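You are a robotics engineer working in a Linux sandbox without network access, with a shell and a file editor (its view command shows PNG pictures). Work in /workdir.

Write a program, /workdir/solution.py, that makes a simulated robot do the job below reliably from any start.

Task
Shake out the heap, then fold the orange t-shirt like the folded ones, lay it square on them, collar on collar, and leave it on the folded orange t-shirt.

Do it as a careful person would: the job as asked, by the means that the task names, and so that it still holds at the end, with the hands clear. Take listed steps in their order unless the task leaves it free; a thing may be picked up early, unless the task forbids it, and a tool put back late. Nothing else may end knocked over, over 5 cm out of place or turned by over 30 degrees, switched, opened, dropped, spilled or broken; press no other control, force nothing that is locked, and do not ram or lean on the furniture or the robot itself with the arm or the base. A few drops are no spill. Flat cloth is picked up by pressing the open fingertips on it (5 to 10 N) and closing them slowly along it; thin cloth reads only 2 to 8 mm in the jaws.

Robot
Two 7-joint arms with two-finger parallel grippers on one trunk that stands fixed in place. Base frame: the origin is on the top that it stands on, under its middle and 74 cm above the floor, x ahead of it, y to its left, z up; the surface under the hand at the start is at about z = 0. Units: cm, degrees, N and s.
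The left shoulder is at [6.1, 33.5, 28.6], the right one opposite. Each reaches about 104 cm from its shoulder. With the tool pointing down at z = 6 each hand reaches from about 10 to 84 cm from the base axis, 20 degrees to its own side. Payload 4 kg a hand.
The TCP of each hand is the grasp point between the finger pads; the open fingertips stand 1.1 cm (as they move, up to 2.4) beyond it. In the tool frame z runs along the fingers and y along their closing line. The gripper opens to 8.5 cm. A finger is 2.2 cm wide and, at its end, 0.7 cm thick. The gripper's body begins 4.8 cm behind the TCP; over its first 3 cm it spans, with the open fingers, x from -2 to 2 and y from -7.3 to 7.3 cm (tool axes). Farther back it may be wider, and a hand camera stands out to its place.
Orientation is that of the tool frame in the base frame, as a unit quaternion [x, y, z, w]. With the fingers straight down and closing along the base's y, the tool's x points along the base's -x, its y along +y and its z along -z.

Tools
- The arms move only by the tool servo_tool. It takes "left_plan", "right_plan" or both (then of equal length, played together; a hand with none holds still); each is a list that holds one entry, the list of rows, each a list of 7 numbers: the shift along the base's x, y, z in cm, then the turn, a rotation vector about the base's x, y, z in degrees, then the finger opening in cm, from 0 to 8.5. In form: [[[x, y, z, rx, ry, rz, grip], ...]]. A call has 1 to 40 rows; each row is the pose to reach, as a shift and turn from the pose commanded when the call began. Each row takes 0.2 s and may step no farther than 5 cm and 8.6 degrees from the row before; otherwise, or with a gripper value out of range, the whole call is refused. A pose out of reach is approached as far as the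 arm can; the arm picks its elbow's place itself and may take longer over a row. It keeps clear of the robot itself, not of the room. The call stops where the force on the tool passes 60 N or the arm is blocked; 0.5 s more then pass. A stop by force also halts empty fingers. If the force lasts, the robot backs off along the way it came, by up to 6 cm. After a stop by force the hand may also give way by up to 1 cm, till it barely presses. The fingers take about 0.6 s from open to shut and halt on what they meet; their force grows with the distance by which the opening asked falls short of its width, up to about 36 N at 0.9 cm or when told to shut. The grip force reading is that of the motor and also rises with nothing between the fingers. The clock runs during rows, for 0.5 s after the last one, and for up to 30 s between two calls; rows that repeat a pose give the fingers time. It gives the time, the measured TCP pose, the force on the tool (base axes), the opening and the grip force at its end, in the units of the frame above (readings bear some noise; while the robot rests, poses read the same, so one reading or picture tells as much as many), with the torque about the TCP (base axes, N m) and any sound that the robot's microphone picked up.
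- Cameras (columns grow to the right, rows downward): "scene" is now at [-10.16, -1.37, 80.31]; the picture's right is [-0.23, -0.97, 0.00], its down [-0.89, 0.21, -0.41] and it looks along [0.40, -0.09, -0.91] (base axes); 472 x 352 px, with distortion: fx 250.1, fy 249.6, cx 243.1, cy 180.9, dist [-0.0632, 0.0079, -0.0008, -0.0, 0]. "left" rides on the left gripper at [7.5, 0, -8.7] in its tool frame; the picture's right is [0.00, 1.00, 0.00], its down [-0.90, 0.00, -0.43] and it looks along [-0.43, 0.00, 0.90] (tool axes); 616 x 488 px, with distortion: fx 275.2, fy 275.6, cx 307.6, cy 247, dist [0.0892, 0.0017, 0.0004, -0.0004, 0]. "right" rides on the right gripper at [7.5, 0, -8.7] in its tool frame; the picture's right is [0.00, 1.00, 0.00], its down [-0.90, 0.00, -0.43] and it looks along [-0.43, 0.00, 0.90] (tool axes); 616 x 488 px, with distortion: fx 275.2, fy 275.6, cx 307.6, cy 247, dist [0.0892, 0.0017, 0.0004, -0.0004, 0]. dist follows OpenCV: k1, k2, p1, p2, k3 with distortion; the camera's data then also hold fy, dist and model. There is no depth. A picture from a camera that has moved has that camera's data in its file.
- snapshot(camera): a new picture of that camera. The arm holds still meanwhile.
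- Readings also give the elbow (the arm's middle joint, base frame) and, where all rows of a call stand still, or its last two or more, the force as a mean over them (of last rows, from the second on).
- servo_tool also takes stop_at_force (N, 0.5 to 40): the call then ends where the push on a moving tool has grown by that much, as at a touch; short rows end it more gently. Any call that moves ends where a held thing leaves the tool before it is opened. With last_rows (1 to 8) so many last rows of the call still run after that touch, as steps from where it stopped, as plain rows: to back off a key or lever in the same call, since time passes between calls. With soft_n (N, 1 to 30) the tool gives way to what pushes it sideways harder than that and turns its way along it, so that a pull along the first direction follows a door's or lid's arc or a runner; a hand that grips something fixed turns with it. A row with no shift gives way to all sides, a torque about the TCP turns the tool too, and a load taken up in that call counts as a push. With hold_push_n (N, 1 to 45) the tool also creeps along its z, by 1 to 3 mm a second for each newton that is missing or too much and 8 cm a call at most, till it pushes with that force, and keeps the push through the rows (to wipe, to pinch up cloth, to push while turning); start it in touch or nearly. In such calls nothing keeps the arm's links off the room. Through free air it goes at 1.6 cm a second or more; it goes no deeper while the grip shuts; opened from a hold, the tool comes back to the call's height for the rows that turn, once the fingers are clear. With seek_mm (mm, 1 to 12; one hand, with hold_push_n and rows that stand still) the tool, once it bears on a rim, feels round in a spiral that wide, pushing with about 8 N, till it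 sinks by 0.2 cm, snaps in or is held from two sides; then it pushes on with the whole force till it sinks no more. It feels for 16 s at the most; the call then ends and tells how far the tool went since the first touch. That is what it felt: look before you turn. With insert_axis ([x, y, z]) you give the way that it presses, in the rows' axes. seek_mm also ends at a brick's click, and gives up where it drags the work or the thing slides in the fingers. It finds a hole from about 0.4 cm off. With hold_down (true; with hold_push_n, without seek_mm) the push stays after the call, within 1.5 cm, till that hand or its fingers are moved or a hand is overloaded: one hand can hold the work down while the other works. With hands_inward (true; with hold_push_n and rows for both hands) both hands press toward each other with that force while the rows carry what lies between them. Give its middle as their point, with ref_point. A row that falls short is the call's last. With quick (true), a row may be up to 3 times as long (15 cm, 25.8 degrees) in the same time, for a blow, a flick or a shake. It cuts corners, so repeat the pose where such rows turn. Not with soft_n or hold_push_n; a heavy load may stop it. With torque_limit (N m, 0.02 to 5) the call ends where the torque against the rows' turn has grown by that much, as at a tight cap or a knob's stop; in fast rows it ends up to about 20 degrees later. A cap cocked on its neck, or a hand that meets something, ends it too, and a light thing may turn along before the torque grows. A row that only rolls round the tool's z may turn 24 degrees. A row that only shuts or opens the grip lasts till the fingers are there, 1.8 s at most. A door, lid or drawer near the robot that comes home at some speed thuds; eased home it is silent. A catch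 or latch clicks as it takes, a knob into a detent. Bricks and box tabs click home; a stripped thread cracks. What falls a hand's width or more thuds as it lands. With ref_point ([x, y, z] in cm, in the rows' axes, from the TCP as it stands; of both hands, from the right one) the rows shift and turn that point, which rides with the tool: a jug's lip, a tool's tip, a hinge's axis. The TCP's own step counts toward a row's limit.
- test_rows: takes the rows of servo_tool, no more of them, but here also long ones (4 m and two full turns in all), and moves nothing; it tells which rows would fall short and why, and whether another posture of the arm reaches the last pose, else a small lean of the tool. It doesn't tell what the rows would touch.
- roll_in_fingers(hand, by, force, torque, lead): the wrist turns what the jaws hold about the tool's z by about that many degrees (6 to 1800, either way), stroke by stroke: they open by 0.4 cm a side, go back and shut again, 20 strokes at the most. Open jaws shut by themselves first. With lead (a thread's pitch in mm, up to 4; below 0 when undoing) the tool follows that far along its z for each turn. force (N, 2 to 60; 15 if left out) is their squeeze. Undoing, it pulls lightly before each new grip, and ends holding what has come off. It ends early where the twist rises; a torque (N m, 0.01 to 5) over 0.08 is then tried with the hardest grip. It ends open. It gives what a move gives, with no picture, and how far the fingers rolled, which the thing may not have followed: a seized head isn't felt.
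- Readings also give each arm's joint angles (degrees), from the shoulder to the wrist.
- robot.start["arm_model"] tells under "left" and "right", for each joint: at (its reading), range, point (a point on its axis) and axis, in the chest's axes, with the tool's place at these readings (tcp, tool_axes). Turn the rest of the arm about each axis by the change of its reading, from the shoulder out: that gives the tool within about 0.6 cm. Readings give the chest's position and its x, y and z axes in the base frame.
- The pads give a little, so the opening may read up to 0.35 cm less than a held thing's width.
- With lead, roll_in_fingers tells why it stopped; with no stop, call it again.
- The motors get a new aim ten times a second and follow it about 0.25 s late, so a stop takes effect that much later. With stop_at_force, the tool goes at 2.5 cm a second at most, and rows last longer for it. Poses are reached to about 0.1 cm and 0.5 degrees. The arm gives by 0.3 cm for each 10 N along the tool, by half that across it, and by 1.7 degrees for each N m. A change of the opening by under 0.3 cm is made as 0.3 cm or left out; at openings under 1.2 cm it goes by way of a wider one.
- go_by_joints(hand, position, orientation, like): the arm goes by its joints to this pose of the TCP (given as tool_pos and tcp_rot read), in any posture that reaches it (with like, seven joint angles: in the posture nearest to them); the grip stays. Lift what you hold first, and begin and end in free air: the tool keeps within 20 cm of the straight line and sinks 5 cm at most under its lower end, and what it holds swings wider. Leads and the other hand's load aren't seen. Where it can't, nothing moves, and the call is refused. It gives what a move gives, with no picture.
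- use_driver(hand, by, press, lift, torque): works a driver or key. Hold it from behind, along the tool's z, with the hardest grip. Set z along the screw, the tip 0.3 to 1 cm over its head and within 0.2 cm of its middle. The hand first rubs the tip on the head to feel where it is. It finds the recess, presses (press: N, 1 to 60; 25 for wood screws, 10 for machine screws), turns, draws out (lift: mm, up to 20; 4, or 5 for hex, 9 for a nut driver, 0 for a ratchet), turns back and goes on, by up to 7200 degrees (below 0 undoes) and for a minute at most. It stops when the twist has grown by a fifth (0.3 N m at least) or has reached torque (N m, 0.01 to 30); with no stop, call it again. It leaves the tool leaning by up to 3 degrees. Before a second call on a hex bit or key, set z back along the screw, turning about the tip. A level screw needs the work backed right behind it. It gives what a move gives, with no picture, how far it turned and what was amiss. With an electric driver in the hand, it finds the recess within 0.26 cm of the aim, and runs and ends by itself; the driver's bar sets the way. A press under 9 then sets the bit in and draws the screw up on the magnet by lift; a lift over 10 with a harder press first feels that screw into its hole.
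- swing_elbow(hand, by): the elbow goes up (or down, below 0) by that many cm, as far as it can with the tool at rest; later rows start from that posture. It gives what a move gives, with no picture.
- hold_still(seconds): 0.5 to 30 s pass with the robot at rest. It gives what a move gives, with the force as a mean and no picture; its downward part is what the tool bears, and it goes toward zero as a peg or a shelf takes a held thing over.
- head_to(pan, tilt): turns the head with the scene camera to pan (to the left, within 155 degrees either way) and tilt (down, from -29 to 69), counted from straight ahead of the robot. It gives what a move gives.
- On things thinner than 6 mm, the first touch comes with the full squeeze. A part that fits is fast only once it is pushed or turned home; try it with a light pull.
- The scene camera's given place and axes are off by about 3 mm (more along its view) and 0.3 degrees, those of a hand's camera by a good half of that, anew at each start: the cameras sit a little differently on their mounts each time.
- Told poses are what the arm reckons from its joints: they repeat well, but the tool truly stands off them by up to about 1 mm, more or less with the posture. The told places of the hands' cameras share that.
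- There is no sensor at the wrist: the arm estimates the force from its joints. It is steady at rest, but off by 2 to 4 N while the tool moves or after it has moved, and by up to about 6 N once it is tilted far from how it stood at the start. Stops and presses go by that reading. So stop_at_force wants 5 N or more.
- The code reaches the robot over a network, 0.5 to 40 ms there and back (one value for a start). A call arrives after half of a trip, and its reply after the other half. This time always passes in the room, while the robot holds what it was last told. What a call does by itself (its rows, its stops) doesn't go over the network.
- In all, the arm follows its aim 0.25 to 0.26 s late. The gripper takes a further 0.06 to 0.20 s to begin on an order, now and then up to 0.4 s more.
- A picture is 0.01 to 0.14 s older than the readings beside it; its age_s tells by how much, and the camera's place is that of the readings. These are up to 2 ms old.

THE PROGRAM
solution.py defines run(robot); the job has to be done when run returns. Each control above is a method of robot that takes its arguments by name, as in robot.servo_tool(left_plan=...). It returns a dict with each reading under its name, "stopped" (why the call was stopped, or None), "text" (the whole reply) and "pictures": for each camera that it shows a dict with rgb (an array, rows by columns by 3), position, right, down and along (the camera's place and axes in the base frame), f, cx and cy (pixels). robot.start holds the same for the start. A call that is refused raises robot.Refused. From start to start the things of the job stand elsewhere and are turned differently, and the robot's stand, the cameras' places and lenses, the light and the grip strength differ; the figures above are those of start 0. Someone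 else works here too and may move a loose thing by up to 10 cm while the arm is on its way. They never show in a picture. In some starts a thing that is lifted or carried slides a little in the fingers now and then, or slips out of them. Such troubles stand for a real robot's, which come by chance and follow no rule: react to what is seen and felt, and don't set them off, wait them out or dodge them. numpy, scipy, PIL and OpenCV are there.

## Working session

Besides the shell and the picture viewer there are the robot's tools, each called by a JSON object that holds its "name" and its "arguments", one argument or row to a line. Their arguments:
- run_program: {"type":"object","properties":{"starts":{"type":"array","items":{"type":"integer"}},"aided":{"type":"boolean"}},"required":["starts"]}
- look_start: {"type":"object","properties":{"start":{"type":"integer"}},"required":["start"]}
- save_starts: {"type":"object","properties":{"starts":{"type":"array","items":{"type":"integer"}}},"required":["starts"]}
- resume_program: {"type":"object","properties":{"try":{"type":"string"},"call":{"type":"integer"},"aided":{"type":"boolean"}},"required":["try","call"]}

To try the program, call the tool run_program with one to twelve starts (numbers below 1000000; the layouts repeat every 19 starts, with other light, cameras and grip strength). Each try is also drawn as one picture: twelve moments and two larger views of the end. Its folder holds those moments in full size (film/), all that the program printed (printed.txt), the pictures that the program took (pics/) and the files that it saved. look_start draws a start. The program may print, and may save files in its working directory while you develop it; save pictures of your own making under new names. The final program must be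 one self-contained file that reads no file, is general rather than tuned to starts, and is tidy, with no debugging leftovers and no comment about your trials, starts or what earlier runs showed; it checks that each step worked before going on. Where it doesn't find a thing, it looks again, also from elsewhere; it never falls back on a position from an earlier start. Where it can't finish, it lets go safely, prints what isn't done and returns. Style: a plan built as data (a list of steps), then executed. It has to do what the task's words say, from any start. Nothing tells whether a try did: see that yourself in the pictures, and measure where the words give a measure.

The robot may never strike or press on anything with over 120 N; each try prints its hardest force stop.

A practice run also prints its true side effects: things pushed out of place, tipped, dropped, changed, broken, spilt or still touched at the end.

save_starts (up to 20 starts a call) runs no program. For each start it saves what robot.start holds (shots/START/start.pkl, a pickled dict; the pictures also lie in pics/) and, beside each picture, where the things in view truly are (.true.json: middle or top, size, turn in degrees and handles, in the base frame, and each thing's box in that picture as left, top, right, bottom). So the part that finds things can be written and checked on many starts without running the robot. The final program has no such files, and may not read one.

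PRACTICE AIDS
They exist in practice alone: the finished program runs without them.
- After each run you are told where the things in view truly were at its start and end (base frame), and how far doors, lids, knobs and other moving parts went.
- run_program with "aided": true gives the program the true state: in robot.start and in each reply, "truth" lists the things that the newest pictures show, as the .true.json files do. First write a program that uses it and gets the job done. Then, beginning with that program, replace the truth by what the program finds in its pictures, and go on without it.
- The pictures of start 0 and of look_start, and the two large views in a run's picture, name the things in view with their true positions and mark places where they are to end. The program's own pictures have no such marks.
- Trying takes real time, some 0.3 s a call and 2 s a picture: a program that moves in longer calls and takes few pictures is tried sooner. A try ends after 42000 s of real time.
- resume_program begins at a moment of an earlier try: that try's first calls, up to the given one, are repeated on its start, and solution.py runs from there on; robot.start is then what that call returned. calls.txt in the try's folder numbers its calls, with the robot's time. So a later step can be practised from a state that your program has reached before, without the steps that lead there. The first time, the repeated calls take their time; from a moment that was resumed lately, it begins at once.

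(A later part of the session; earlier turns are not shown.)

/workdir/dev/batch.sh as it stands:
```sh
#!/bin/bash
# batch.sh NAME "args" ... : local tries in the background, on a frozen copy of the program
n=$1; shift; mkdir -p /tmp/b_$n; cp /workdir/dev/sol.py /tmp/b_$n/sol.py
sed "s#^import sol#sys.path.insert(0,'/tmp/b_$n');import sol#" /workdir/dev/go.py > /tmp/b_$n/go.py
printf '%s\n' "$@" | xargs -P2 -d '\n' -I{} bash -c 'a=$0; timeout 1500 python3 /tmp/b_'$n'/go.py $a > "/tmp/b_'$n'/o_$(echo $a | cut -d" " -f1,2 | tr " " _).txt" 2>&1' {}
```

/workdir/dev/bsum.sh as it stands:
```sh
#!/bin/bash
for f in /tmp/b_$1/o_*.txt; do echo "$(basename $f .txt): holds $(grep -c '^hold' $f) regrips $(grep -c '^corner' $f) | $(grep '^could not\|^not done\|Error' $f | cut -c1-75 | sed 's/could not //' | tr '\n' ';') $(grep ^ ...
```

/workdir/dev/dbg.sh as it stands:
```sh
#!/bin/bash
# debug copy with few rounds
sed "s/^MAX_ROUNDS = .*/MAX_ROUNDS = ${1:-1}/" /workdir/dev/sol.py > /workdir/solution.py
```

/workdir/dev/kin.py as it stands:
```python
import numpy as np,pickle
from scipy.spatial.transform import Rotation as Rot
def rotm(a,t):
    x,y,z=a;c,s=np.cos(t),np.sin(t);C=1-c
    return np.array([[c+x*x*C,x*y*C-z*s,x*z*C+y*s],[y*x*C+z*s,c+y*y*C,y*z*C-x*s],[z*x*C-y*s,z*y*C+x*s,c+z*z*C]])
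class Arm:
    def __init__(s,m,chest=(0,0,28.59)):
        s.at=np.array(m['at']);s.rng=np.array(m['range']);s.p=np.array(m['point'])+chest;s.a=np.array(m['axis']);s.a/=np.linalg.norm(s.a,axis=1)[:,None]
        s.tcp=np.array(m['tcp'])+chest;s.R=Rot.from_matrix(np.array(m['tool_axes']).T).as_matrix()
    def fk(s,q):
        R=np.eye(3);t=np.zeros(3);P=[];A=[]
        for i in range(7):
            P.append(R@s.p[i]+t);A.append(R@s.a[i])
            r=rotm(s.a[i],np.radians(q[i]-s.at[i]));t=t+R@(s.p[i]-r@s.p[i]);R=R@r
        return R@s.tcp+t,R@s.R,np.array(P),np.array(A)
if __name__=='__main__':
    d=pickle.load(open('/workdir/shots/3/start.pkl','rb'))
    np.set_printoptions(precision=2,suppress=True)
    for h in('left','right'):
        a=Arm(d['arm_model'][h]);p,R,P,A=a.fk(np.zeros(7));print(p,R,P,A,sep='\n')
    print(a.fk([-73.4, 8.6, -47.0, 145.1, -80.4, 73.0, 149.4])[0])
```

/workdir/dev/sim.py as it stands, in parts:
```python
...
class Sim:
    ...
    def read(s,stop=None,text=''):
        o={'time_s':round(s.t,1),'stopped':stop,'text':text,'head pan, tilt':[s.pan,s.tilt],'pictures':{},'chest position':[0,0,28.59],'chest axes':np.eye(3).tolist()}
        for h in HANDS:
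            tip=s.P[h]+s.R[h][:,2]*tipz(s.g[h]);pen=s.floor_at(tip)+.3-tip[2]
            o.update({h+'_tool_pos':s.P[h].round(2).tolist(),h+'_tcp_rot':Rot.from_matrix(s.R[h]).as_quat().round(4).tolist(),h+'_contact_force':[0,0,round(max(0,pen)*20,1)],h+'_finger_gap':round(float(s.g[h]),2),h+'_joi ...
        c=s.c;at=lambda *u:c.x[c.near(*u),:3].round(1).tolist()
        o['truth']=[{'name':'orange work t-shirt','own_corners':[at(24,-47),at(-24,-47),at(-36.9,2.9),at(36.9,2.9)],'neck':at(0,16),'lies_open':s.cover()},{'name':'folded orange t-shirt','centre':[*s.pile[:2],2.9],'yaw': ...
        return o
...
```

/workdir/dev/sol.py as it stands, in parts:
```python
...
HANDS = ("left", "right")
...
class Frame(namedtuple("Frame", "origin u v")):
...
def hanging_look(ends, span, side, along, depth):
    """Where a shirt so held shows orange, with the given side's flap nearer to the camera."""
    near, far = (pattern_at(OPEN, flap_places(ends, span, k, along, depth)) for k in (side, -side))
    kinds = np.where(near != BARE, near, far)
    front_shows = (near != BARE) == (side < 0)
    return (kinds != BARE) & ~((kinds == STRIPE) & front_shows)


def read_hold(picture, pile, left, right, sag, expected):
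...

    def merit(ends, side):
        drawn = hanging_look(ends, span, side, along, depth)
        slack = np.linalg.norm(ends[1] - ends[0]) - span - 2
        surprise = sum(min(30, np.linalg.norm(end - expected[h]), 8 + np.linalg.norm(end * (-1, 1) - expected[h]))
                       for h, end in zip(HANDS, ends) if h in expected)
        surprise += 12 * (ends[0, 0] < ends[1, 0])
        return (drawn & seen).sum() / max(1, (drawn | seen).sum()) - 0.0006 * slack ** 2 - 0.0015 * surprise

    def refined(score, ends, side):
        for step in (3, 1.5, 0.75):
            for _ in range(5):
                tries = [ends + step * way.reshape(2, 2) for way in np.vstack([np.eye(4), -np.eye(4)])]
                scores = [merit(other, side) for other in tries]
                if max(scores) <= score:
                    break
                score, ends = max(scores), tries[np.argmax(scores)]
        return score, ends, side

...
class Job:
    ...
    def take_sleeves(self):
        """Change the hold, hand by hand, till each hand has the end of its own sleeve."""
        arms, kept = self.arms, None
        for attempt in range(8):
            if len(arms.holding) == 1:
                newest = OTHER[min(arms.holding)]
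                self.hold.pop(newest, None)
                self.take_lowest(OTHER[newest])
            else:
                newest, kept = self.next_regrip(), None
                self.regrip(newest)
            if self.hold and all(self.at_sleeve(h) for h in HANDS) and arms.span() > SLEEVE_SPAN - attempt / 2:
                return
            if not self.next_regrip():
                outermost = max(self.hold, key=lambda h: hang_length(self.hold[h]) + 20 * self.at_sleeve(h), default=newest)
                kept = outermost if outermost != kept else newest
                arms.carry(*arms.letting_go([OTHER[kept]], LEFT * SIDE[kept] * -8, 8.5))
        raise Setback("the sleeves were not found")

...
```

```bash
cd /workdir; wc -l dev/sim.py dev/cloth.py; grep -n "def \|true_hold\|TRUE" dev/sim.py | head -80; grep -v '^   [lr] \|snap\| rows $\| rows  $\|^TEST\|^push\|^tip\|^pile\|^sag\|joints' /tmp/b_b/o_16_1.txt | cut -c1-220 | head -90
```

```text
  284 dev/sim.py
  150 dev/cloth.py
  434 total
10:def tipz(g):return float(np.interp(g,[0,2,4,6,8.5],[2.4,2.33,2.14,1.8,1.1]))
11:def un(v):return v/np.linalg.norm(v)
12:def texture():
22:def tube(a,b,r,n=10,k=6):
29:def normals(V,T):
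36:    def __init__(s,start=0,seed=0,out=None,heap=True,first=(35,2),**kw):
56:    def boxes(s):
59:    def make_heap(s):
70:    def real_heap(s):
86:    def caps(s,h):
91:    def links(s,h):
94:    def floor_at(s,p):
98:    def grip(s,h,dt):
113:    def tick(s,dt=.01):
128:    def play(s,traj,grips,dur):
156:    def drop(s,h):s.dropped[h]=s.t;s.c.w[s.held[h]['i']]=1;s.held[h]=None
157:    def clash(s):
165:    def read(s,stop=None,text=''):
173:    def rows(s,kw,check=True):
187:    def servo_tool(s,**kw):
192:    def test_rows(s,**kw):
196:    def go_by_joints(s,hand,position,orientation,like=None):
200:    def wait(s,t):
203:    def hold_still(s,seconds):s.wait(seconds);return s.read()
204:    def head_to(s,pan,tilt):
207:    def snapshot(s,camera):
213:    def picture(s,c):
223:    def render(s,p,W,H,own=None,arms=True):
232:        def draw(V,T,U,id0):
247:    def free(s,o,at,f,W,H,arms=True,up=(0,0,1)):
251:    def view(s):
253:    def topview(s,f=3000,arms=False):return s.free(s.pile+[0,0,400],s.pile+[0,0,0.],f,640,520,arms,s.pax)
254:    def cover(s):
256:        def area(X):
262:    def score(s):
265:    def sheet(s,name='/workdir/pics/a.png',cols=6,extra=(),n=24):
271:    def hang(s,pts):
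279:    def place(s,h,p,R,like=(0,20,0,90,0,70,0)):
== free the hands
== find the pile
== take the shirt by its edge
edge [24.79, 57.22, 0.0] [11.39, 63.49, 0.0]
edge [24.98, 57.12, 0.0] [11.54, 63.47, 0.0]
== take it by both sleeves
fits [(0.5, [[19, -14], [-24, -17]], 1), (0.47, [[-19, -14], [24, -17]], 1), (0.47, [[-8, 15], [12, -14]], -1), (0.42, [[-5, 15], [16, -16]], 1), (0.4, [[19, 11], [19, -21]], -1)]
hold {'left': array([ 19. , -14.5]), 'right': array([-24.25, -16.75])} 0.5
fits [(0.85, [[23, -47], [-38, 2]], 1), (0.84, [[-24, -48], [38, 2]], 1), (0.83, [[22, -48], [-36, 5]], 1), (0.82, [[26, -43], [-37, 2]], -1), (0.81, [[38, 4], [-38, -8]], 1)]
hold {'left': array([ 23.25, -47.  ]), 'right': array([-37.75,   2.  ])} 0.85
corner [43.5, 62.12, 0.0] expected [47.0, 64.12, 0.0] [0.88, 0.47, 0.0]
fits [(0.91, [[32, -1], [-38, 2]], 1), (0.91, [[32, -1], [-38, 2]], -1), (0.91, [[32, -2], [-37, 2]], 1), (0.91, [[32, -2], [-37, 2]], -1), (0.75, [[36, 1], [-16, -47]], 1)]
hold {'left': array([32.5, -1. ]), 'right': array([-37.75,   2.  ])} 0.91
== shake it out
== lay it open
== take it by its middle
middle left [33.01, 71.87, 0.0] 0.75
middle right [33.46, 28.67, 0.0] 0.77
== lay it down doubled
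== take it along one side
doubled [36.99, -33.94, 0.3] [0.03, 1.0, 0.0] expected [33.63, -34.83, 0.3] 0.8 print [3.7, 2.72] [-0.1, 1.0, 0.0] 0.0 7.28
could not take it along one side: the shirt does not lie doubled
== free the hands
== find the pile
== take the shirt by its edge
edge [38.84, -35.06, 0.0] [51.87, -13.69, 0.0]
edge [38.88, -34.9, 0.0] [51.59, -13.56, 0.0]
== take it by both sleeves
fits [(0.75, [[35, 4], [-22, -18]], 1), (0.75, [[35, 4], [-22, -18]], -1), (0.75, [[32, 5], [-23, -20]], -1), (0.75, [[32, 5], [-23, -19]], 1), (0.73, [[29, 8], [-24, -22]], 1)]
hold {'left': array([34.75,  4.25]), 'right': array([-22.5, -18.5])} 0.75
fits [(0.85, [[-24, -48], [36, 2]], -1), (0.79, [[-25, -49], [37, 2]], 1), (0.78, [[24, -48], [-36, 3]], 1), (0.78, [[38, 4], [-37, -8]], 1), (0.78, [[38, 4], [-37, -8]], -1)]
hold {'left': array([-24. , -48.5]), 'right': array([36.25,  2.  ])} 0.85
corner [44.0, 60.31, 0.0] expected [47.0, 61.81, 0.0] [0.89, 0.46, 0.0]
fits [(0.75, [[-23, -46], [-27, 0]], 1), (0.75, [[-23, -46], [-27, 0]], -1), (0.75, [[-24, -46], [-29, 0]], 1), (0.75, [[-24, -46], [-29, 0]], -1), (0.63, [[22, -46], [28, 4]], -1)]
hold {'left': array([-23.25, -45.5 ]), 'right': array([-27.  ,   0.25])} 0.75
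corner [46.0, 25.23, 0.0] expected [47.0, 26.98, 0.0] [0.99, -0.14, 0.0]
fits [(0.88, [[27, 8], [-32, 1]], 1), (0.88, [[27, 8], [-32, 1]], -1), (0.88, [[26, 8], [-32, 1]], 1), (0.88, [[26, 8], [-32, 1]], -1), (0.88, [[30, 4], [-28, 4]], 1)]
hold {'left': array([26.75,  8.  ]), 'right': array([-31.75,   1.25])} 0.88
fits [(0.85, [[29, 6], [-27, -48]], 1), (0.85, [[30, 5], [-28, -47]], 1), (0.84, [[28, 6], [-26, -46]], -1), (0.83, [[33, 4], [-28, -44]], -1), (0.82, [[-29, 6], [26, -48]], 1)]
hold {'left': array([29.  ,  5.75]), 'right': array([-27.  , -47.75])} 0.85
corner [45.5, 35.83, 0.0] expected [47.0, 35.83, 0.0] [0.91, -0.41, 0.0]
fits [(0.92, [[29, 5], [-31, 4]], 1), (0.92, [[29, 5], [-31, 4]], -1), (0.91, [[28, 6], [-33, 2]], 1), (0.91, [[28, 6], [-33, 2]], -1), (0.91, [[30, 4], [-30, 4]], 1)]
hold {'left': array([29.,  5.]), 'right': array([-31. ,   3.5])} 0.92
fits [(0.5, [[22, -46], [-30, 16]], 1), (0.49, [[22, -46], [-30, 16]], 1), (0.47, [[-22, -46], [30, 16]], 1), (0.46, [[-22, -46], [30, 16]], 1), (0.45, [[23, 11], [-26, -52]], 1)]
hold {'left': array([ 22.5, -45.5]), 'right': array([-30.25,  15.5 ])} 0.5
fits [(0.86, [[22, -46], [-39, 4]], 1), (0.86, [[-22, -46], [39, 3]], 1), (0.84, [[20, -45], [-36, 5]], 1), (0.81, [[22, -47], [-38, 4]], -1), (0.8, [[37, 1], [-38, -6]], 1)]
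hold {'left': array([ 21.75, -46.25]), 'right': array([-39.25,   3.5 ])} 0.86
could not take it by both sleeves: the sleeves were not found
== free the hands
== find the pile
== take the shirt by its edge
== take it by both sleeves
fits [(0.86, [[22, -46], [-33, 6]], 1), (0.86, [[22, -46], [-32, 6]], 1), (0.83, [[-22, -46], [32, 7]], 1), (0.83, [[-23, -47], [33, 6]], 1), (0.79, [[22, -47], [-32, 6]], -1)]
hold {'left': array([ 22.5 , -46.25]), 'right': array([-32.75,   6.5 ])} 0.86
corner [43.5, 56.53, 0.0] expected [47.0, 60.78, 0.0] [0.91, 0.41, 0.0]
fits [(0.92, [[32, 4], [-31, 6]], 1), (0.92, [[32, 4], [-31, 6]], -1), (0.92, [[32, 4], [-30, 6]], 1), (0.92, [[32, 4], [-30, 6]], -1), (0.91, [[30, 5], [-32, 4]], 1)]
hold {'left': array([32.5 ,  4.25]), 'right': array([-31. ,   6.5])} 0.92
== shake it out
== lay it open
== take it by its middle
middle left [38.62, 69.6, 0.0] 0.69
middle right [37.77, 25.99, 0.0] 0.76
== lay it down doubled
== take it along one side
doubled [35.63, -34.16, 0.3] [0.0, 1.0, 0.0] expected [33.63, -34.83, 0.3] 0.94 print [0.0, 0.0] [0.0, 1.0, 0.0] 0.23 0.0
== fold it onto the pile
== check it
check [-0.49, 0.27] [-0.14, 0.99, 0.0] [-0.17, 0.98, 0.0] 0.23 1.32 [np.float64(0.0), np.float64(0.0), np.float64(0.0), np.float64(0.0)]
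the shirt lies folded on the pile
RESULT along -16.3..17.7 (+-18.2) across -13.5..14.4 (+-13.8) top 5.9 neck -15.0,-1.0,3.8 t 362 active 276
24.7 left grips 60 at [(-8, -24), (-8, -16), (-4, -36), (-4, -28), (-4, -24), (-4, -20), (-4, -16), (0, -36), (0, -32), (0, -28), (0, -24), (0, -20), 
36.7 right grips 5 at [(-36, 0), (-36, 4)]
52.3 left grips 3 at [(20, -44), (24, -48), (24, -44)]
66.7 left grips 9 at [(32, -4), (32, 0), (36, 0)]
93.3 left grips 6 at [(20, -16), (24, -16), (24, 12)]
93.3 right grips 5 at [(-24, -16), (-20, -16), (-20, 12)]
126.9 right grips 13 at [(20, -20), (20, -16), (20, -12), (24, -20), (24, -16), (24, -12), (24, 8), (24, 12)]
137.7 left grips 4 at [(-24, -48), (-24, -44), (-20, -48)]
150.6 right grips 3 at [(36, 0), (36, 4)]
162.3 right short (7, 3.6, [70, 94, 118, 2, -117, 38, -2])
165.8 right short (1, 3.6, [70, 95, 132, 2, -130, 38, -2])
166.5 right short (1, 3.6, [70, 95, 136, 2, -134, 38, -3])
167.2 right short (1, 3.6, [70, 95, 137, 2, -135, 38, -3])
167.9 right short (1, 3.7, [70, 95, 138, 2, -136, 38, -3])
168.6 right short (1, 3.5, [70, 95, 138, 2, -136, 38, -3])
169.0 right grips 17 at [(-36, 0), (-36, 4), (-32, 0), (-32, 4), (-28, -4), (-28, 0), (-24, 0)]
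188.2 left grips 11 at [(28, 4), (32, 4), (36, 4)]
205.1 right grips 6 at [(-24, -48), (-24, -44), (-20, -48), (-20, -44)]
220.5 right grips 10 at [(-36, 0), (-36, 4), (-32, -4), (-32, 0), (-32, 4), (-28, 0)]
234.8 left grips 6 at [(20, -44), (24, -48), (24, -44)]
```

```bash
cd /workdir; for d in runs/011_start14 runs/012_start23 runs/012_start32 runs/013_start35 runs/013_start20; do echo "== $d"; grep '^hold\|^middle\|^doubled\|^could\|^check\|^sag' $d/printed.txt | cut -c1-170; done
```

```text
== runs/011_start14
sag 11.53 69.86
sag 4.3 74.94
hold {'left': array([31.25,  8.  ]), 'right': array([-24.75, -46.25])} 0.89
sag 9.7 57.92
sag 5.06 62.25
sag 3.22 63.34
hold {'left': array([32.5,  5. ]), 'right': array([-34.75,   4.25])} 0.93
middle left [40.67, 29.65, 0.0] 0.91
middle right [40.69, -13.86, 0.0] 0.79
doubled [35.6, -10.22, 0.3] [-0.03, 1.0, 0.0] expected [34.2, -9.62, 0.3] 0.73
== runs/012_start23
sag 6.55 75.0
hold {'left': array([32.75,  7.25]), 'right': array([-21.  , -44.75])} 0.88
sag 9.19 59.33
sag 4.86 63.13
hold {'left': array([32.25,  7.  ]), 'right': array([-32.5,   6.5])} 0.9
middle left [36.06, 73.08, 0.0] 0.9
middle right [37.17, 30.56, 0.0] 0.79
doubled [39.37, -26.04, 0.3] [0.0, 1.0, 0.0] expected [37.7, -26.7, 0.3] 0.97 print [0.0, 0.0] [-0.02, 1.0, 0.0] 0.31 0.41
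check [-0.49, -0.28] [0.02, 1.0, 0.0] [0.07, 1.0, 0.0] 0.29 1.78 [np.float64(0.0), np.float64(0.0), np.float64(0.0), np.float64(0.0)]
== runs/012_start32
sag 5.34 75.0
hold {'left': array([35.  ,  4.25]), 'right': array([-21. , -45.5])} 0.86
sag 9.45 60.72
sag 4.1 64.64
hold {'left': array([32.5,  8. ]), 'right': array([-34.,   5.])} 0.9
middle left [35.15, 60.77, 0.0] 0.89
middle right [36.1, 18.4, 0.0] 0.78
could not lay it down doubled: a hand did not get to its place
sag 5.94 58.29
sag 4.46 59.91
hold {'left': array([ 0.  , 14.75]), 'right': array([  0., -50.])} 0.57
sag 6.64 75.0
hold {'left': array([-22.5, -50. ]), 'right': array([40.  , -1.75])} 0.8
sag 10.05 34.16
sag 6.36 42.04
sag 5.06 44.6
sag 4.63 46.14
hold {'left': array([ 28.5, -44. ]), 'right': array([23.75, 10.25])} 0.83
sag 16.98 53.39
sag 15.41 61.39
sag 9.16 68.76
hold {'left': array([ 21. , -45.5]), 'right': array([-37.,  -4.])} 0.78
sag 10.4 57.81
sag 6.8 62.79
sag 5.95 64.75
sag 4.36 66.21
hold {'left': array([34.5 ,  4.75]), 'right': array([-34.,   8.])} 0.89
middle left [36.97, 62.44, 0.0] 0.88
middle right [37.49, 19.65, 0.0] 0.85
could not lay it down doubled: a hand did not get to its place
sag 2.89 58.36
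hold {'left': array([ 26.5 , -21.25]), 'right': array([-35.5,   3.5])} 0.87
sag 2.89 75.0
hold {'left': array([ 22.5 , -46.25]), 'right': array([-35.5,   5. ])} 0.91
sag 13.03 61.3
sag 3.25 68.68
hold {'left': array([37.,  5.]), 'right': array([-34.  ,   5.75])} 0.92
middle left [35.19, 60.27, 0.0] 0.89
middle right [32.6, 19.11, 0.0] 0.62
could not lay it down doubled: a hand did not get to its place
sag 3.3 59.96
hold {'left': array([ 27.25, -18.25]), 'right': array([-35.5 ,   4.25])} 0.89
sag 7.25 75.0
hold {'left': array([ 21.  , -47.75]), 'right': array([-38.5,   2. ])} 0.83
sag 12.51 59.96
sag 5.63 66.93
sag 4.28 68.19
hold {'left': array([35.5,  5. ]), 'right': array([-35.5 ,   5.75])} 0.91
middle left [35.17, 61.77, 0.0] 0.89
middle right [32.68, 18.9, 0.0] 0.81
could not lay it down doubled: a hand did not get to its place
sag 2.85 60.18
hold {'left': array([ 27.  , -20.75]), 'right': array([-35.5,   3.5])} 0.88
sag 5.16 75.0
hold {'left': array([ 24. , -48.5]), 'right': array([-37.  ,   2.75])} 0.87
sag 12.36 60.9
sag 3.52 67.59
hold {'left': array([35.5 ,  5.75]), 'right': array([-34.75,   5.75])} 0.93
middle left [36.74, 60.69, 0.0] 0.88
middle right [32.82, 18.4, 0.0] 0.73
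could not lay it down doubled: a hand did not get to its place
sag 3.97 59.44
hold {'left': array([ 26.5 , -22.75]), 'right': array([-34.75,  -0.25])} 0.53
sag 7.43 75.0
hold {'left': array([-21.75, -49.25]), 'right': array([37.  , -1.75])} 0.81
sag 10.3 34.31
sag 5.81 42.31
sag 5.09 44.44
sag 4.47 45.99
hold {'left': array([ 25.5 , -44.75]), 'right': array([23.75,  8.  ])} 0.84
sag 16.01 53.63
sag 11.33 61.63
sag 8.81 67.06
hold {'left': array([ 20.25, -44.75]), 'right': array([-36.  ,  -4.25])} 0.77
sag 11.33 57.47
sag 8.22 63.43
sag 5.35 66.27
sag 4.26 67.42
hold {'left': array([34.75,  5.  ]), 'right': array([-35.25,   6.25])} 0.9
middle left [36.43, 61.74, 0.0] 0.87
middle right [36.1, 19.64, 0.0] 0.82
could not lay it down doubled: a hand did not get to its place
== runs/013_start35
sag 3.54 75.0
hold {'left': array([34.  ,  5.75]), 'right': array([-22.5, -45.5])} 0.88
sag 8.56 59.14
sag 4.86 62.44
hold {'left': array([31.,  8.]), 'right': array([-31.75,   8.  ])} 0.88
middle left [37.67, 69.01, 0.0] 0.85
middle right [38.57, 26.48, 0.0] 0.81
doubled [34.59, -33.24, 0.3] [0.0, 1.0, 0.0] expected [33.59, -34.57, 0.3] 0.97 print [0.0, 0.0] [-0.02, 1.0, 0.0] 0.32 0.41
check [0.25, -0.25] [-0.17, 0.98, 0.0] [-0.17, 0.98, 0.0] 0.3 0.35 [np.float64(8.0), np.float64(0.0), np.float64(0.0), np.float64(0.0)]
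== runs/013_start20
sag 6.96 75.0
hold {'left': array([33.25,  5.  ]), 'right': array([-22.5, -44. ])} 0.87
sag 11.41 59.66
sag 4.3 65.47
hold {'left': array([34.,  5.]), 'right': array([-31.75,   8.  ])} 0.88
middle left [36.7, 79.86, 0.0] 0.89
middle right [36.56, 37.39, 0.0] 0.8
doubled [39.67, -20.25, 0.3] [-0.03, 1.0, 0.0] expected [37.7, -21.33, 0.3] 0.96 print [-0.25, -0.0] [-0.04, 1.0, 0.0] 0.32 0.63
check [-0.0, 0.25] [0.14, 0.99, 0.0] [0.16, 0.99, 0.0] 0.3 0.59 [np.float64(4.6875), np.float64(0.5), np.float64(0.0), np.float64(0.0)]
```

```bash
cd /workdir; python3 - <<'P'
s=open('dev/sol.py').read()
old=s[s.index("    def merit(ends, side):"):s.index("    def refined(score, ends, side):")]
new='''    def surprise(ends):
        return sum(min(30, np.linalg.norm(end - expected[h])) for h, end in zip(HANDS, ends) if h in expected)

    def merit(ends, side):
        drawn = hanging_look(ends, span, side, along, depth)
        slack = np.linalg.norm(ends[1] - ends[0]) - span - 2
        doubt = min(surprise(ends), 22 + surprise(ends * (-1, 1))) if expected else 12 * (ends[0, 0] < ends[1, 0])
        return (drawn & seen).sum() / max(1, (drawn | seen).sum()) - 0.0006 * slack ** 2 - 0.0015 * doubt

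'''
s=s.replace(old,new).replace("for attempt in range(8):\n            if len(arms.holding) == 1:","for attempt in range(10):\n            if len(arms.holding) == 1:")
open('dev/sol.py','w').write(s)
P
grep -n "range(10)" dev/sol.py; grep -h '^T \|T \[' runs/013_start35/printed.txt | sed 's/.*\] \([A-Za-z0-9.]*\)$/\1/' | tr '\n' ' '; echo
nohup dev/batch.sh c "9 2 slip=[125]" "3 2 slip=[118]" "5 1 heap='odd'" "6 2 slip=[45,150]" "12 1 slip=[60]" "16 1" "0 4 heap='odd'" "8 5 heap='odd'" "14 6 heap='odd'" "2 7 heap='odd'" "17 3" "18 3" >/dev/null 2>&1 &
dev/dbg.sh 2; sed -n 36,85p dev/sim.py
```

```text
796:        for attempt in range(10):
0.12 0.12 0.12 0.12 0.12 0.12 0.12 0.06 0.07 0.07 0.07 0.07 0.15 0.45 0.18 0.15 0.18 0.56 0.56 0.56 0.45 0.45 0.45 0.1 0.27 0.28 0.28 
    def __init__(s,start=0,seed=0,out=None,heap=True,first=(35,2),**kw):
        s.first=first
        s.rs=np.random.RandomState(seed);s.dropped={};s.e0={};s.out=out;s.no=start%19
        d=pickle.load(open(f'/workdir/shots/{s.no}/start.pkl','rb'));s.d0=d
        tr=json.load(open(f'/workdir/shots/{s.no}/pics/000_scene.true.json'))['things']
        for c in HANDS:tr+=json.load(open(f'/workdir/shots/{s.no}/pics/000_{c}.true.json'))['things']
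        f=[t for t in tr if t['name'].startswith('folded') and t['centre'][2]>2][0]
        s.pile=np.array(f['centre'][:2]+[0.]);s.pyaw=np.radians(f['yaw']-90)
        hp=[t for t in tr if 'work' in t['name']];s.heap0=np.array(hp[0]['centre']) if hp else s.pile+[0,63,0]
        s.arm={h:Arm(d['arm_model'][h]) for h in HANDS};s.q={h:np.array(d['arm_model'][h]['at']) for h in HANDS}
        s.P={};s.R={}
        for h in HANDS:s.P[h],s.R[h]=s.arm[h].fk(s.q[h])[:2]
        s.g={h:8.5 for h in HANDS};s.gc=dict(s.g);s.held={h:None for h in HANDS};s.pan,s.tilt=d['head pan, tilt'];s.t=0;s.active=0;s.film=[];s.tf=0;s.npic=0;s.calls=0;s.notes=[];s.layers=9
        s.c=Cloth(**kw)
        a=s.pyaw*.4;s.tax=np.array([np.cos(a),np.sin(a),0]);s.tay=np.array([-np.sin(a),np.cos(a),0])
        s.tc=s.pile+s.tax*(24-40)+s.tay*(np.linalg.norm((s.heap0-s.pile)[:2])+15-67.5)
        s.boxes();s.asleep=0
        if heap=='odd':s.make_heap()
        elif heap:s.real_heap()
        s.start=s.read();s.start['pictures']={c:s.picture(c) for c in('scene','left','right')};s.start['arm_model']=d['arm_model']
    def boxes(s):
        s.pax=np.array([np.cos(s.pyaw),np.sin(s.pyaw),0]);s.pay=np.array([-s.pax[1],s.pax[0],0])
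        s.c.BX=p4([s.tc+[0,0,-3],[40,67.5,3],s.tax,s.pile+s.pax*1.2+[0,0,1],[16.2,13.2,2.2],s.pax])
    def make_heap(s):
        c=s.c;k=s.rs.randint(4);fn=f'/tmp/heap{k}.npy'
        if not os.path.exists(fn):
            rs=np.random.RandomState(k);i=c.near(*[(0,-12),(3,-16),(-4,-8),(8,-20)][k]);c.x[:,:3]=np.c_[c.U-c.U[i],60+rs.rand(c.n)*.1];c.w[i]=0;BX=c.BX;c.BX=p4([[0,0,-3],[99,99,3],[1,0,0]]);dm=c.damp;c.damp=4
            for _ in range(200):c.step()
            c.tv[i,2]=-40
            for _ in range(120):c.step()
            c.w[i]=1
            for _ in range(80):c.step()
            c.BX=BX;c.damp=dm;np.save(fn,c.x)
        x=np.load(fn);x[:,:2]-=x[:,:2].mean(0);x[:,:3]=Rot.from_euler('z',s.rs.uniform(0,6.28)).apply(x[:,:3]);x[:,:2]+=s.heap0[:2];c.x[:]=x;c.v[:]=0;s.asleep=99
    def real_heap(s):
        c=s.c;k=s.rs.randint(2);fn=f'/tmp/rheap{k}_{s.first[0]}.npy';j=c.near(*s.first)
        if not os.path.exists(fn):
            s.make_heap();BX=c.BX;c.BX=p4([[0,0,-3],[299,299,3],[1,0,0]]);dm=c.damp;c.damp=4;m=c.x[:,:2].mean(0)
            d=un(c.x[j,:2]-m);c.w[j]=0
            for goal,n in((np.r_[c.x[j,:2],14],60),(np.r_[m+d*22,6],80),(np.r_[m+d*25,.4],40)):
                if n==60:
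                    for _ in range(150):
                        r=c.x[:,:2]-m;l=np.linalg.norm(r,axis=1);o=(l>10.5);c.v[o,:2]=-r[o]/l[o,None]*25;c.step()
                c.tv[j,:3]=(goal-c.x[j,:3])/(n*.01)
                for _ in range(n):c.step()
            c.w[j]=1
            for _ in range(60):c.step()
            c.BX=BX;c.damp=dm;np.save(fn,c.x)
        x=np.load(fn);x[:,:2]-=x[:,:2].mean(0);x[:,:3]=Rot.from_euler('z',np.arctan2(.5,-.85)-np.arctan2(x[j,1],x[j,0])+s.rs.uniform(-.3,.3)).apply(x[:,:3]);x[:,:2]+=s.heap0[:2]+[6,-3];c.x[:]=x;c.v[:]=0;s.asleep=99
    # ---- physics
```

{"name": "run_program", "arguments": {
  "starts": [19,30]
}}

```text
start 19: the program ran to its end; ended at 168 s after 135 calls; force stops 0; side effects: none; picture: runs/016_start19/film.png
truly, at the start (base frame, cm): pile top [38.8, -40.0, 3.5], turned 101.0 degrees; orange work t-shirt middle [32.5, 23.4, 4.4], its own corners (two of the hem, then the upper outer ends) [[30.6, 32.6, 0.4], [34.6, 22.6, 0.2], [18.8, 29.8, 1.2], [37.6, 30.9, 0.1]], the middle of its top edge [30.8, 12.0, 0.4], 12% lying open; folded orange t-shirt middle [39.1, -40.0, 2.9], turned 102.0 degrees; folded orange t-shirt middle [39.0, -41.0, 0.9], turned 100.0 degrees
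truly, at the end (base frame, cm): pile top [38.8, -39.9, 3.5], turned 101.0 degrees; orange work t-shirt middle [40.5, -39.6, 5.1], its own corners (two of the hem, then the upper outer ends) [[27.6, -42.3, 4.1], [27.8, -35.3, 5.4], [36.7, -44.7, 4.9], [34.9, -35.2, 4.0]], the middle of its top edge [23.0, -45.0, 4.1], 28% lying open
.2] joints  
   l [55.7, 9.6, 22.0] F[-0.3, 0.6, -0.4] gap 8.53 q[-120, -38, -118, 91, -46, 59, 110] 
   r [33.8, -42.8, 46.1] F[0.8, 0.8, 0.5] gap 8.48 q[-8, -10, 11, 88, 0, 92, 11]
[3602s sim 141.3] joints  
   l [31.5, -6.0, 46.1] F[-0.8, 0.2, -0.2] gap 8.53 q[42, 18, -29, 60, 16, 97, -40] 
   r [33.8, -42.8, 46.1] F[0.7, 0.9, 0.5] gap 8.48 q[-8, -10, 11, 88, 0, 92, 11]
[3604s sim ] snap scene 
[3605s sim ] snap right 
pile [39.87, -39.49, 3.7] 11.4 0.76 0.47
[3606s sim ] snap left 
doubled [39.03, -7.71, 0.3] [0.0, 1.0, 0.0] expected [37.7, -12.71, 0.3] 0.83 print [-4.01, 0.43] [-0.02, 1.0, 0.0] 0.24 4.39
[3616s sim 145.3] 11 rows  
   l [29.5, 2.0, 14.2] F[-1.6, 0.6, 1.3] gap 4.52 q[37, 25, -20, 111, 12, 46, -64] 
   r [52.0, 1.9, 14.2] F[-0.6, 0.2, 2.0] gap 4.48 q[30, 45, -14, 70, 11, 66, -45]
[3644s sim 146.7] 4 rows  
   l [29.5, 2.0, 2.6] F[-3.0, 2.1, 13.5] gap 4.61 q[44, 38, -13, 117, 18, 26, -70] 
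   r [52.1, 2.0, 2.6] F[-2.2, 1.0, 9.0] gap 4.52 q[31, 54, -11, 76, 12, 51, -46]
push {'left': 12.2, 'right': 7.0}
[3795s sim 148.9] 3 rows  
   l [29.6, 1.9, 3.0] F[-1.0, 1.1, 8.6] gap 0.64 q[44, 38, -13, 117, 18, 26, -70] 
   r [52.0, 2.0, 2.9] F[-0.3, 1.0, 5.7] gap 0.69 q[31, 54, -12, 76, 12, 52, -46]
== fold it onto the pile
[4079s sim 153.4] 16 rows  
   l [28.2, -30.8, 58.0] F[-1.9, -1.4, -1.5] gap 0.52 q[53, 24, -30, 47, 12, 63, -87] 
   r [49.3, -28.9, 57.9] F[-0.1, 0.0, 0.0] gap 0.64 q[-45, 10, -22, 66, -47, 98, 39]
[4204s sim ] snap scene 
[4437s sim 159.3] 17 rows  
   l [27.8, -29.4, 7.6] F[0.5, -2.9, 7.9] gap 0.48 q[60, 54, -19, 70, 19, 47, -94] 
   r [50.0, -25.4, 7.5] F[-0.8, -5.1, 10.7] gap 0.6 q[-3, 37, -9, 104, -8, 41, 14]
[4439s sim ] snap scene 
[4607s sim 162.9] 5 rows  
   l [27.1, -26.3, 16.1] F[-0.4, 2.0, 2.1] gap 3.96 q[59, 44, -21, 72, 16, 55, -93] 
   r [49.1, -22.4, 16.1] F[0.6, -0.2, 2.3] gap 4.0 q[0, 29, -9, 99, -8, 54, 9]
== check it
[4616s sim 166.3] 9 rows  
   l [42.0, 41.8, 42.0] F[0.1, -0.1, 0.5] gap 8.53 q[4, -8, 20, 97, -4, 70, -1] 
   r [41.9, -42.0, 42.0] F[-0.5, -0.5, 1.8] gap 8.53 q[-15, -7, 4, 96, -7, 71, 2]
[4621s sim 168.3] joints  
   l [42.0, 41.8, 42.0] F[0.1, -0.1, 0.4] gap 8.53 q[4, -8, 20, 97, -4, 70, -1] 
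   r [32.8, -39.2, 48.1] F[-0.9, 0.1, 1.4] gap 8.53 q[-6, -12, 7, 85, 0, 96, 7]
[4623s sim ] snap right 
[4624s sim ] snap scene 
check [-1.73, 0.56] [-0.18, 0.98, 0.0] [-0.21, 0.98, 0.0] 0.31 2.55 [np.float64(1.5), np.float64(0.0), np.float64(0.0), np.float64(0.0)]
the shirt lies folded on the pile

start 30: the program ran to its end; ended at 258 s after 208 calls; force stops 0; side effects: none; picture: runs/016_start30/film.png
truly, at the start (base frame, cm): pile top [45.3, -27.8, 3.5], turned 77.0 degrees; orange work t-shirt middle [39.3, 31.9, 4.4], its own corners (two of the hem, then the upper outer ends) [[38.2, 41.3, 0.4], [41.3, 30.9, 0.2], [26.2, 39.5, 1.2], [45.1, 39.0, 0.1]], the middle of its top edge [36.6, 20.7, 0.4], 12% lying open; folded orange t-shirt middle [45.6, -28.0, 2.9], turned 78.0 degrees; folded orange t-shirt middle [45.2, -28.5, 0.9], turned 75.0 degrees
truly, at the end (base frame, cm): pile top [45.3, -27.8, 3.5], turned 77.0 degrees; orange work t-shirt middle [49.8, -29.4, 5.4], its own corners (two of the hem, then the upper outer ends) [[41.8, -24.2, 4.5], [37.8, -20.5, 4.4], [40.1, -29.8, 4.8], [52.1, -22.0, 4.0]], the middle of its top edge [29.5, -28.6, 4.1], 28% lying open
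-28.3, 3.7] -10.6 0.71 0.9
[5677s sim ] snap left 
doubled [38.83, 5.75, 0.3] [0.03, 1.0, 0.0] expected [37.7, 0.8, 0.3] 0.87 print [-4.0, -0.32] [0.01, 1.0, 0.0] 0.25 4.36
[5689s sim 232.6] 12 rows  
   l [52.1, 15.2, 14.1] F[1.5, -1.1, 0.2] gap 4.52 q[5, 38, -26, 90, 19, 57, -35] 
   r [29.7, 15.7, 14.2] F[0.9, 1.8, -0.2] gap 4.52 q[51, 42, -23, 79, 18, 62, -78]
[5734s sim 234.5] 4 rows  
   l [52.2, 15.2, 2.5] F[-1.6, -0.5, 10.5] gap 4.56 q[8, 48, -20, 95, 23, 42, -39] 
   r [29.8, 15.8, 2.7] F[0.4, 0.2, 7.9] gap 4.44 q[52, 52, -20, 85, 22, 47, -82]
push {'left': 10.3, 'right': 8.1}
[5787s sim 235.9] 3 rows  
   l [52.2, 15.2, 2.8] F[-0.7, -0.6, 7.5] gap 0.64 q[8, 48, -21, 95, 23, 42, -39] 
   r [29.8, 15.8, 2.9] F[-0.5, 2.5, 4.8] gap 0.56 q[52, 51, -20, 85, 22, 47, -82]
== fold it onto the pile
[5963s sim 240.6] 17 rows  
   l [60.0, -19.8, 57.5] F[0.2, -1.6, 0.5] gap 0.52 q[11, 36, -51, 49, 0, 45, -3] 
   r [38.8, -18.1, 58.2] F[4.0, 0.5, -0.1] gap 0.48 q[-15, -3, -6, 72, -41, 100, -12]
[6034s sim ] snap scene 
[6205s sim 246.6] 17 rows  
   l [61.3, -18.3, 7.4] F[1.0, -2.5, 2.8] gap 0.52 q[33, 64, -15, 47, 4, 54, -27] 
   r [39.4, -14.8, 7.3] F[-0.2, -3.6, 6.4] gap 0.52 q[21, 28, 0, 124, -24, 23, -11]
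[6207s sim ] snap scene 
[6379s sim 250.2] 5 rows  
   l [61.9, -15.3, 16.1] F[1.2, -1.7, 1.2] gap 4.0 q[31, 57, -16, 45, 3, 63, -26] 
   r [40.0, -11.6, 16.1] F[0.3, -0.1, -0.4] gap 4.0 q[29, 19, 6, 115, -17, 41, -23]
== check it
[6387s sim 252.7] 8 rows  
   l [41.9, 42.1, 42.0] F[1.5, -0.7, 0.6] gap 8.52 q[-12, -7, 7, 96, -6, 71, 2] 
   r [42.0, -42.0, 42.0] F[0.5, -0.1, -1.8] gap 8.52 q[11, -9, 26, 97, -2, 70, -2]
[6393s sim 254.8] joints  
   l [42.0, 42.0, 42.0] F[0.4, -0.5, -0.7] gap 8.52 q[-12, -7, 7, 96, -6, 71, 2] 
   r [39.4, -28.2, 48.1] F[1.5, -0.2, -0.9] gap 8.52 q[7, -3, -2, 78, 1, 94, -5]
[6394s sim ] snap right 
[6395s sim ] snap scene 
check [-1.88, -1.02] [0.07, 1.0, 0.0] [0.21, 0.98, 0.0] 0.31 5.38 [np.float64(17.9375), np.float64(12.75), np.float64(8.4375), np.float64(5.0625)]
could not check it: the shirt does not lie square on the pile
[6403s sim 256.7] joints  
   l [38.3, 47.0, 45.1] F[0.8, -2.5, 1.6] gap 8.52 q[-14, -2, 12, 83, -2, 89, 15] 
   r [39.4, -28.3, 48.1] F[1.4, -0.2, -0.8] gap 8.52 q[7, -3, -2, 78, 1, 94, -5]
[6409s sim 258.4] joints  
   l [38.3, 46.9, 45.1] F[0.9, -2.6, 1.6] gap 8.52 q[-14, -2, 12, 83, -2, 89, 15] 
   r [38.3, -47.0, 45.0] F[0.9, 3.6, -0.3] gap 8.52 q[-9, -2, 16, 83, -2, 89, 15]
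not done: check it
```

```bash
cd /workdir; for d in runs/016_start19 runs/016_start30; do echo "== $d"; grep '^hold\|^middle\|^doubled\|^could\|^check\|^sag\|^pile\|^==\|^corner\|^edge' $d/printed.txt | cut -c1-200; done; dev/bsum.sh c; python3 dev/meas.py 016_start19 016_start30
```

```text
== runs/016_start19
== free the hands
== find the pile
pile [39.27, -39.09, 3.7] 12.1 0.93
pile [39.62, -39.53, 3.7] 12.1 0.94 0.56
== take the shirt by its edge
edge [32.21, 23.28, 0.0] [19.39, 27.63, 0.0]
edge [32.34, 23.24, 0.0] [19.46, 28.03, 0.0]
== take it by both sleeves
sag 7.79 67.13
sag 4.98 69.55
pile [39.51, -39.04, 3.7] 12.1 0.92 0.5
hold {'left': array([29.75,  9.5 ]), 'right': array([-20.25, -47.  ])} 0.83
corner [45.0, -5.55, 0.0] expected [47.0, -6.05, 0.0] [0.94, -0.35, 0.0]
sag 7.24 52.82
sag 6.68 55.47
sag 5.06 57.62
sag 3.78 58.8
pile [39.51, -39.04, 3.7] 12.1 0.92 0.5
hold {'left': array([30.75,  4.  ]), 'right': array([-32.5,   5. ])} 0.9
sag 3.68 73.27
pile [39.51, -39.04, 3.7] 12.1 0.92 0.5
hold {'left': array([ 24., -44.]), 'right': array([-34.,   5.])} 0.94
corner [50.75, 21.14, 0.0] expected [47.0, 21.39, 0.0] [0.89, 0.45, 0.0]
sag 10.76 60.32
sag 5.14 65.43
pile [39.51, -39.04, 3.7] 12.1 0.92 0.5
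hold {'left': array([34.75,  5.  ]), 'right': array([-34. ,   6.5])} 0.93
== shake it out
== lay it open
== take it by its middle
middle left [40.34, 28.13, 0.0] 0.9
middle right [37.75, -15.59, 0.0] 0.88
== lay it down doubled
== take it along one side
pile [39.87, -39.49, 3.7] 11.4 0.76 0.47
doubled [39.03, -7.71, 0.3] [0.0, 1.0, 0.0] expected [37.7, -12.71, 0.3] 0.83 print [-4.01, 0.43] [-0.02, 1.0, 0.0] 0.24 4.39
== fold it onto the pile
== check it
check [-1.73, 0.56] [-0.18, 0.98, 0.0] [-0.21, 0.98, 0.0] 0.31 2.55 [np.float64(1.5), np.float64(0.0), np.float64(0.0), np.float64(0.0)]
== runs/016_start30
== free the hands
== find the pile
pile [46.5, -27.93, 3.7] -12.1 0.94
pile [46.2, -28.12, 3.7] -12.1 0.95 0.35
== take the shirt by its edge
edge [39.26, 32.24, 0.0] [26.94, 37.67, 0.0]
edge [39.62, 31.72, 0.0] [27.01, 37.74, 0.0]
== take it by both sleeves
sag 4.45 74.42
pile [46.5, -27.93, 3.7] -12.1 0.9 0.35
hold {'left': array([37.  ,  1.25]), 'right': array([-20.25, -45.5 ])} 0.88
corner [36.75, -0.62, 0.0] expected [47.0, -3.12, 0.0] [0.89, -0.46, 0.0]
sag 6.99 57.71
sag 5.45 59.97
sag 4.89 61.29
pile [46.5, -27.93, 3.7] -12.1 0.93 0.35
hold {'left': array([34.75,  7.25]), 'right': array([-28.  ,   1.25])} 0.89
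== shake it out
== lay it open
== take it by its middle
middle left [35.47, 34.02, 0.0] 0.89
middle right [30.43, -8.19, 0.0] 0.54
could not take it by its middle: the shirt does not lie open
== free the hands
== find the pile
== take the shirt by its edge
edge [42.85, 12.84, 0.0] [19.3, -12.75, 0.0]
edge [39.51, 13.68, 0.0] [22.35, 45.09, 0.0]
edge [36.42, 14.21, 0.0] [22.26, 45.18, 0.0]
== take it by both sleeves
sag 6.6 70.59
sag 4.83 72.24
pile [46.5, -27.93, 3.7] -12.1 0.94 0.35
hold {'left': array([32.  ,  4.25]), 'right': array([-24. , -45.5])} 0.81
corner [41.5, 6.58, 0.0] expected [47.0, 1.83, 0.0] [0.9, -0.44, 0.0]
sag 6.05 52.02
sag 4.66 53.89
sag 4.14 54.97
pile [46.5, -27.93, 3.7] -12.1 0.9 0.35
hold {'left': array([30.25,  3.5 ]), 'right': array([-31.,   5.])} 0.86
sag 6.35 73.26
sag 5.06 74.73
pile [46.5, -27.93, 3.7] -12.1 0.94 0.35
hold {'left': array([ 22.5, -47. ]), 'right': array([-32.5,   5. ])} 0.87
corner [46.0, 30.1, 0.0] expected [47.0, 30.1, 0.0] [0.91, 0.41, 0.0]
sag 8.74 58.86
sag 5.27 62.31
sag 3.98 63.5
pile [46.5, -27.93, 3.7] -12.1 0.91 0.35
hold {'left': array([34.75,  6.5 ]), 'right': array([-33.  ,   4.75])} 0.88
== shake it out
== lay it open
== take it by its middle
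middle left [38.56, 36.02, 0.0] 0.9
middle right [32.2, -4.15, 0.0] 0.73
== lay it down doubled
== take it along one side
pile [45.98, -28.3, 3.7] -10.6 0.71 0.9
doubled [38.83, 5.75, 0.3] [0.03, 1.0, 0.0] expected [37.7, 0.8, 0.3] 0.87 print [-4.0, -0.32] [0.01, 1.0, 0.0] 0.25 4.36
== fold it onto the pile
== check it
check [-1.88, -1.02] [0.07, 1.0, 0.0] [0.21, 0.98, 0.0] 0.31 5.38 [np.float64(17.9375), np.float64(12.75), np.float64(8.4375), np.float64(5.0625)]
could not check it: the shirt does not lie square on the pile
o_0_4: holds 11 regrips 3 | take it by both sleeves: the shirt slipped out of the fingers;check it: the shirt does not lie square on the pile;take it by both sleeves: the shirt slipped out of the fingers;take it by both sleeves: the shirt slipped out of the fingers;not done: take it by both sleeves; shake it out; lay it open; take it by it; RESULT along 0.9..19.4  across 30.6..54.6  top 6.3 neck 6.0,38.2,0.6 t 323 active 260
o_12_1: holds 13 regrips 2 | take it by both sleeves: the shirt slipped out of the fingers;take it by its middle: the shirt does not lie open;check it: the shirt does not lie square on the pile;take it by both sleeves: the shirt slipped out of the fingers;not done: take it by both sleeves; shake it out; lay it open; take it by it; RESULT along -19.3..2.4  across 30.3..58.8  top 6.2 neck -17.0,40.3,0.2 t 375 active 281
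o_14_6: holds 10 regrips 3 | take it by both sleeves: a hand did not get to its place;check it: the shirt does not lie square on the pile;take it by both sleeves: the shirt slipped out of the fingers;check it: the shirt does not lie square on the pile;not done: check it; RESULT along -16.1..18.5  across -14.7..13.3  top 6.0 neck -13.8,-3.9,3.8 t 364 active 268
o_16_1: holds 9 regrips 4 | take it along one side: the shirt does not lie doubled; RESULT along -16.3..17.0  across -15.1..13.7  top 6.0 neck -15.3,-2.1,3.7 t 296 active 207
o_17_3: holds 12 regrips 2 | take it along one side: the shirt does not lie doubled;take it by both sleeves: the shirt slipped out of the fingers;take it by both sleeves: the shirt slipped out of the fingers;take it by both sleeves: the shirt slipped out of the fingers;not done: take it by both sleeves; shake it out; lay it open; take it by it; RESULT along -17.6..6.0  across 31.7..56.6  top 5.6 neck -7.4,56.4,0.2 t 293 active 238
o_18_3: holds 14 regrips 6 | check it: the shirt does not lie square on the pile;take it by its middle: the shirt does not lie open; RESULT along -15.6..18.3  across -14.3..13.7  top 5.7 neck -13.2,-2.1,3.8 t 413 active 297
o_2_7: holds 9 regrips 3 | take it along one side: the shirt does not lie doubled;take it by both sleeves: the shirt slipped out of the fingers;take it by both sleeves: the shirt slipped out of the fingers;take it by both sleeves: the shirt slipped out of the fingers;not done: take it by both sleeves; shake it out; lay it open; take it by it; RESULT along -16.4..3.7  across 32.1..55.2  top 6.0 neck -1.5,42.2,1.3 t 273 active 218
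o_3_2: holds 15 regrips 6 | fold it onto the pile: the shirt slipped out of the fingers;check it: the shirt does not lie square on the pile;check it: the shirt does not lie square on the pile; RESULT along -16.4..17.7  across -15.0..13.9  top 5.8 neck -14.4,-3.3,3.8 t 520 active 368
o_5_1: holds 16 regrips 4 | take it by both sleeves: a hand did not get to its place;take it along one side: the shirt does not lie doubled;take it by both sleeves: the shirt slipped out of the fingers;take it by both sleeves: the shirt slipped out of the fingers;not done: take it by both sleeves; shake it out; lay it open; take it by it; RESULT along -4.3..15.0  across 29.4..56.7  top 5.9 neck 2.1,36.6,1.8 t 382 active 327
o_6_2: holds 4 regrips 0 | take it by both sleeves: the shirt slipped out of the fingers;take it by both sleeves: a hand did not get to its place;take it by both sleeves: the shirt slipped out of the fingers;take it by both sleeves: the shirt slipped out of the fingers;not done: take it by both sleeves; shake it out; lay it open; take it by it; RESULT along -14.9..4.6  across 31.6..55.9  top 6.3 neck -8.2,47.6,0.2 t 162 active 133
o_8_5: holds 17 regrips 7 | check it: the shirt does not lie square on the pile;check it: the shirt does not lie square on the pile;check it: the shirt does not lie square on the pile;check it: the shirt does not lie square on the pile;not done: check it; RESULT along -15.9..19.0  across -15.6..13.7  top 5.7 neck -13.2,-5.4,3.8 t 575 active 412
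o_9_2: holds 10 regrips 3 | fold it onto the pile: the shirt slipped out of the fingers;take it by both sleeves: a hand did not get to its place;take it by both sleeves: the shirt slipped out of the fingers;take it by both sleeves: the shirt slipped out of the fingers;not done: take it by both sleeves; shake it out; lay it open; take it by it; RESULT along -20.4..0.3  across 32.2..51.7  top 7.0 neck -7.2,42.2,0.7 t 298 active 249
016_start19 along -18.6..17.8 across -14.2..14.6 | far [17.6 17.7 17.7] left [14.1 14.6 14.3] right [-13.9 -14.  -13.6]
  before along -17.4..17.8 across -13.8..14.3 | far [17.7 17.8 17.6] left [14.3 14.  14.1] right [-13.8 -13.2 -13.7]
016_start30 along -18.1..21.3 across -14.2..13.9 | far [17.8 18.1 21.2] left [13.8 13.8 13.4] right [-13.8 -14.  -14.2]
  before along -17.6..17.8 across -14.2..14.1 | far [17.7 17.8 17.7] left [14.  13.8 13.9] right [-14.1 -13.7 -14.2]
{'name': 'folded orange t-shirt', 'centre': [45.6, -28.0, 2.9], 'size': [28.6, 37.2, 2.0], 'yaw': 78.0, 'tilt': 0, 'foot_top_z': [2.0, 3.9], 'box': [253, 101, 319, 170]}
```

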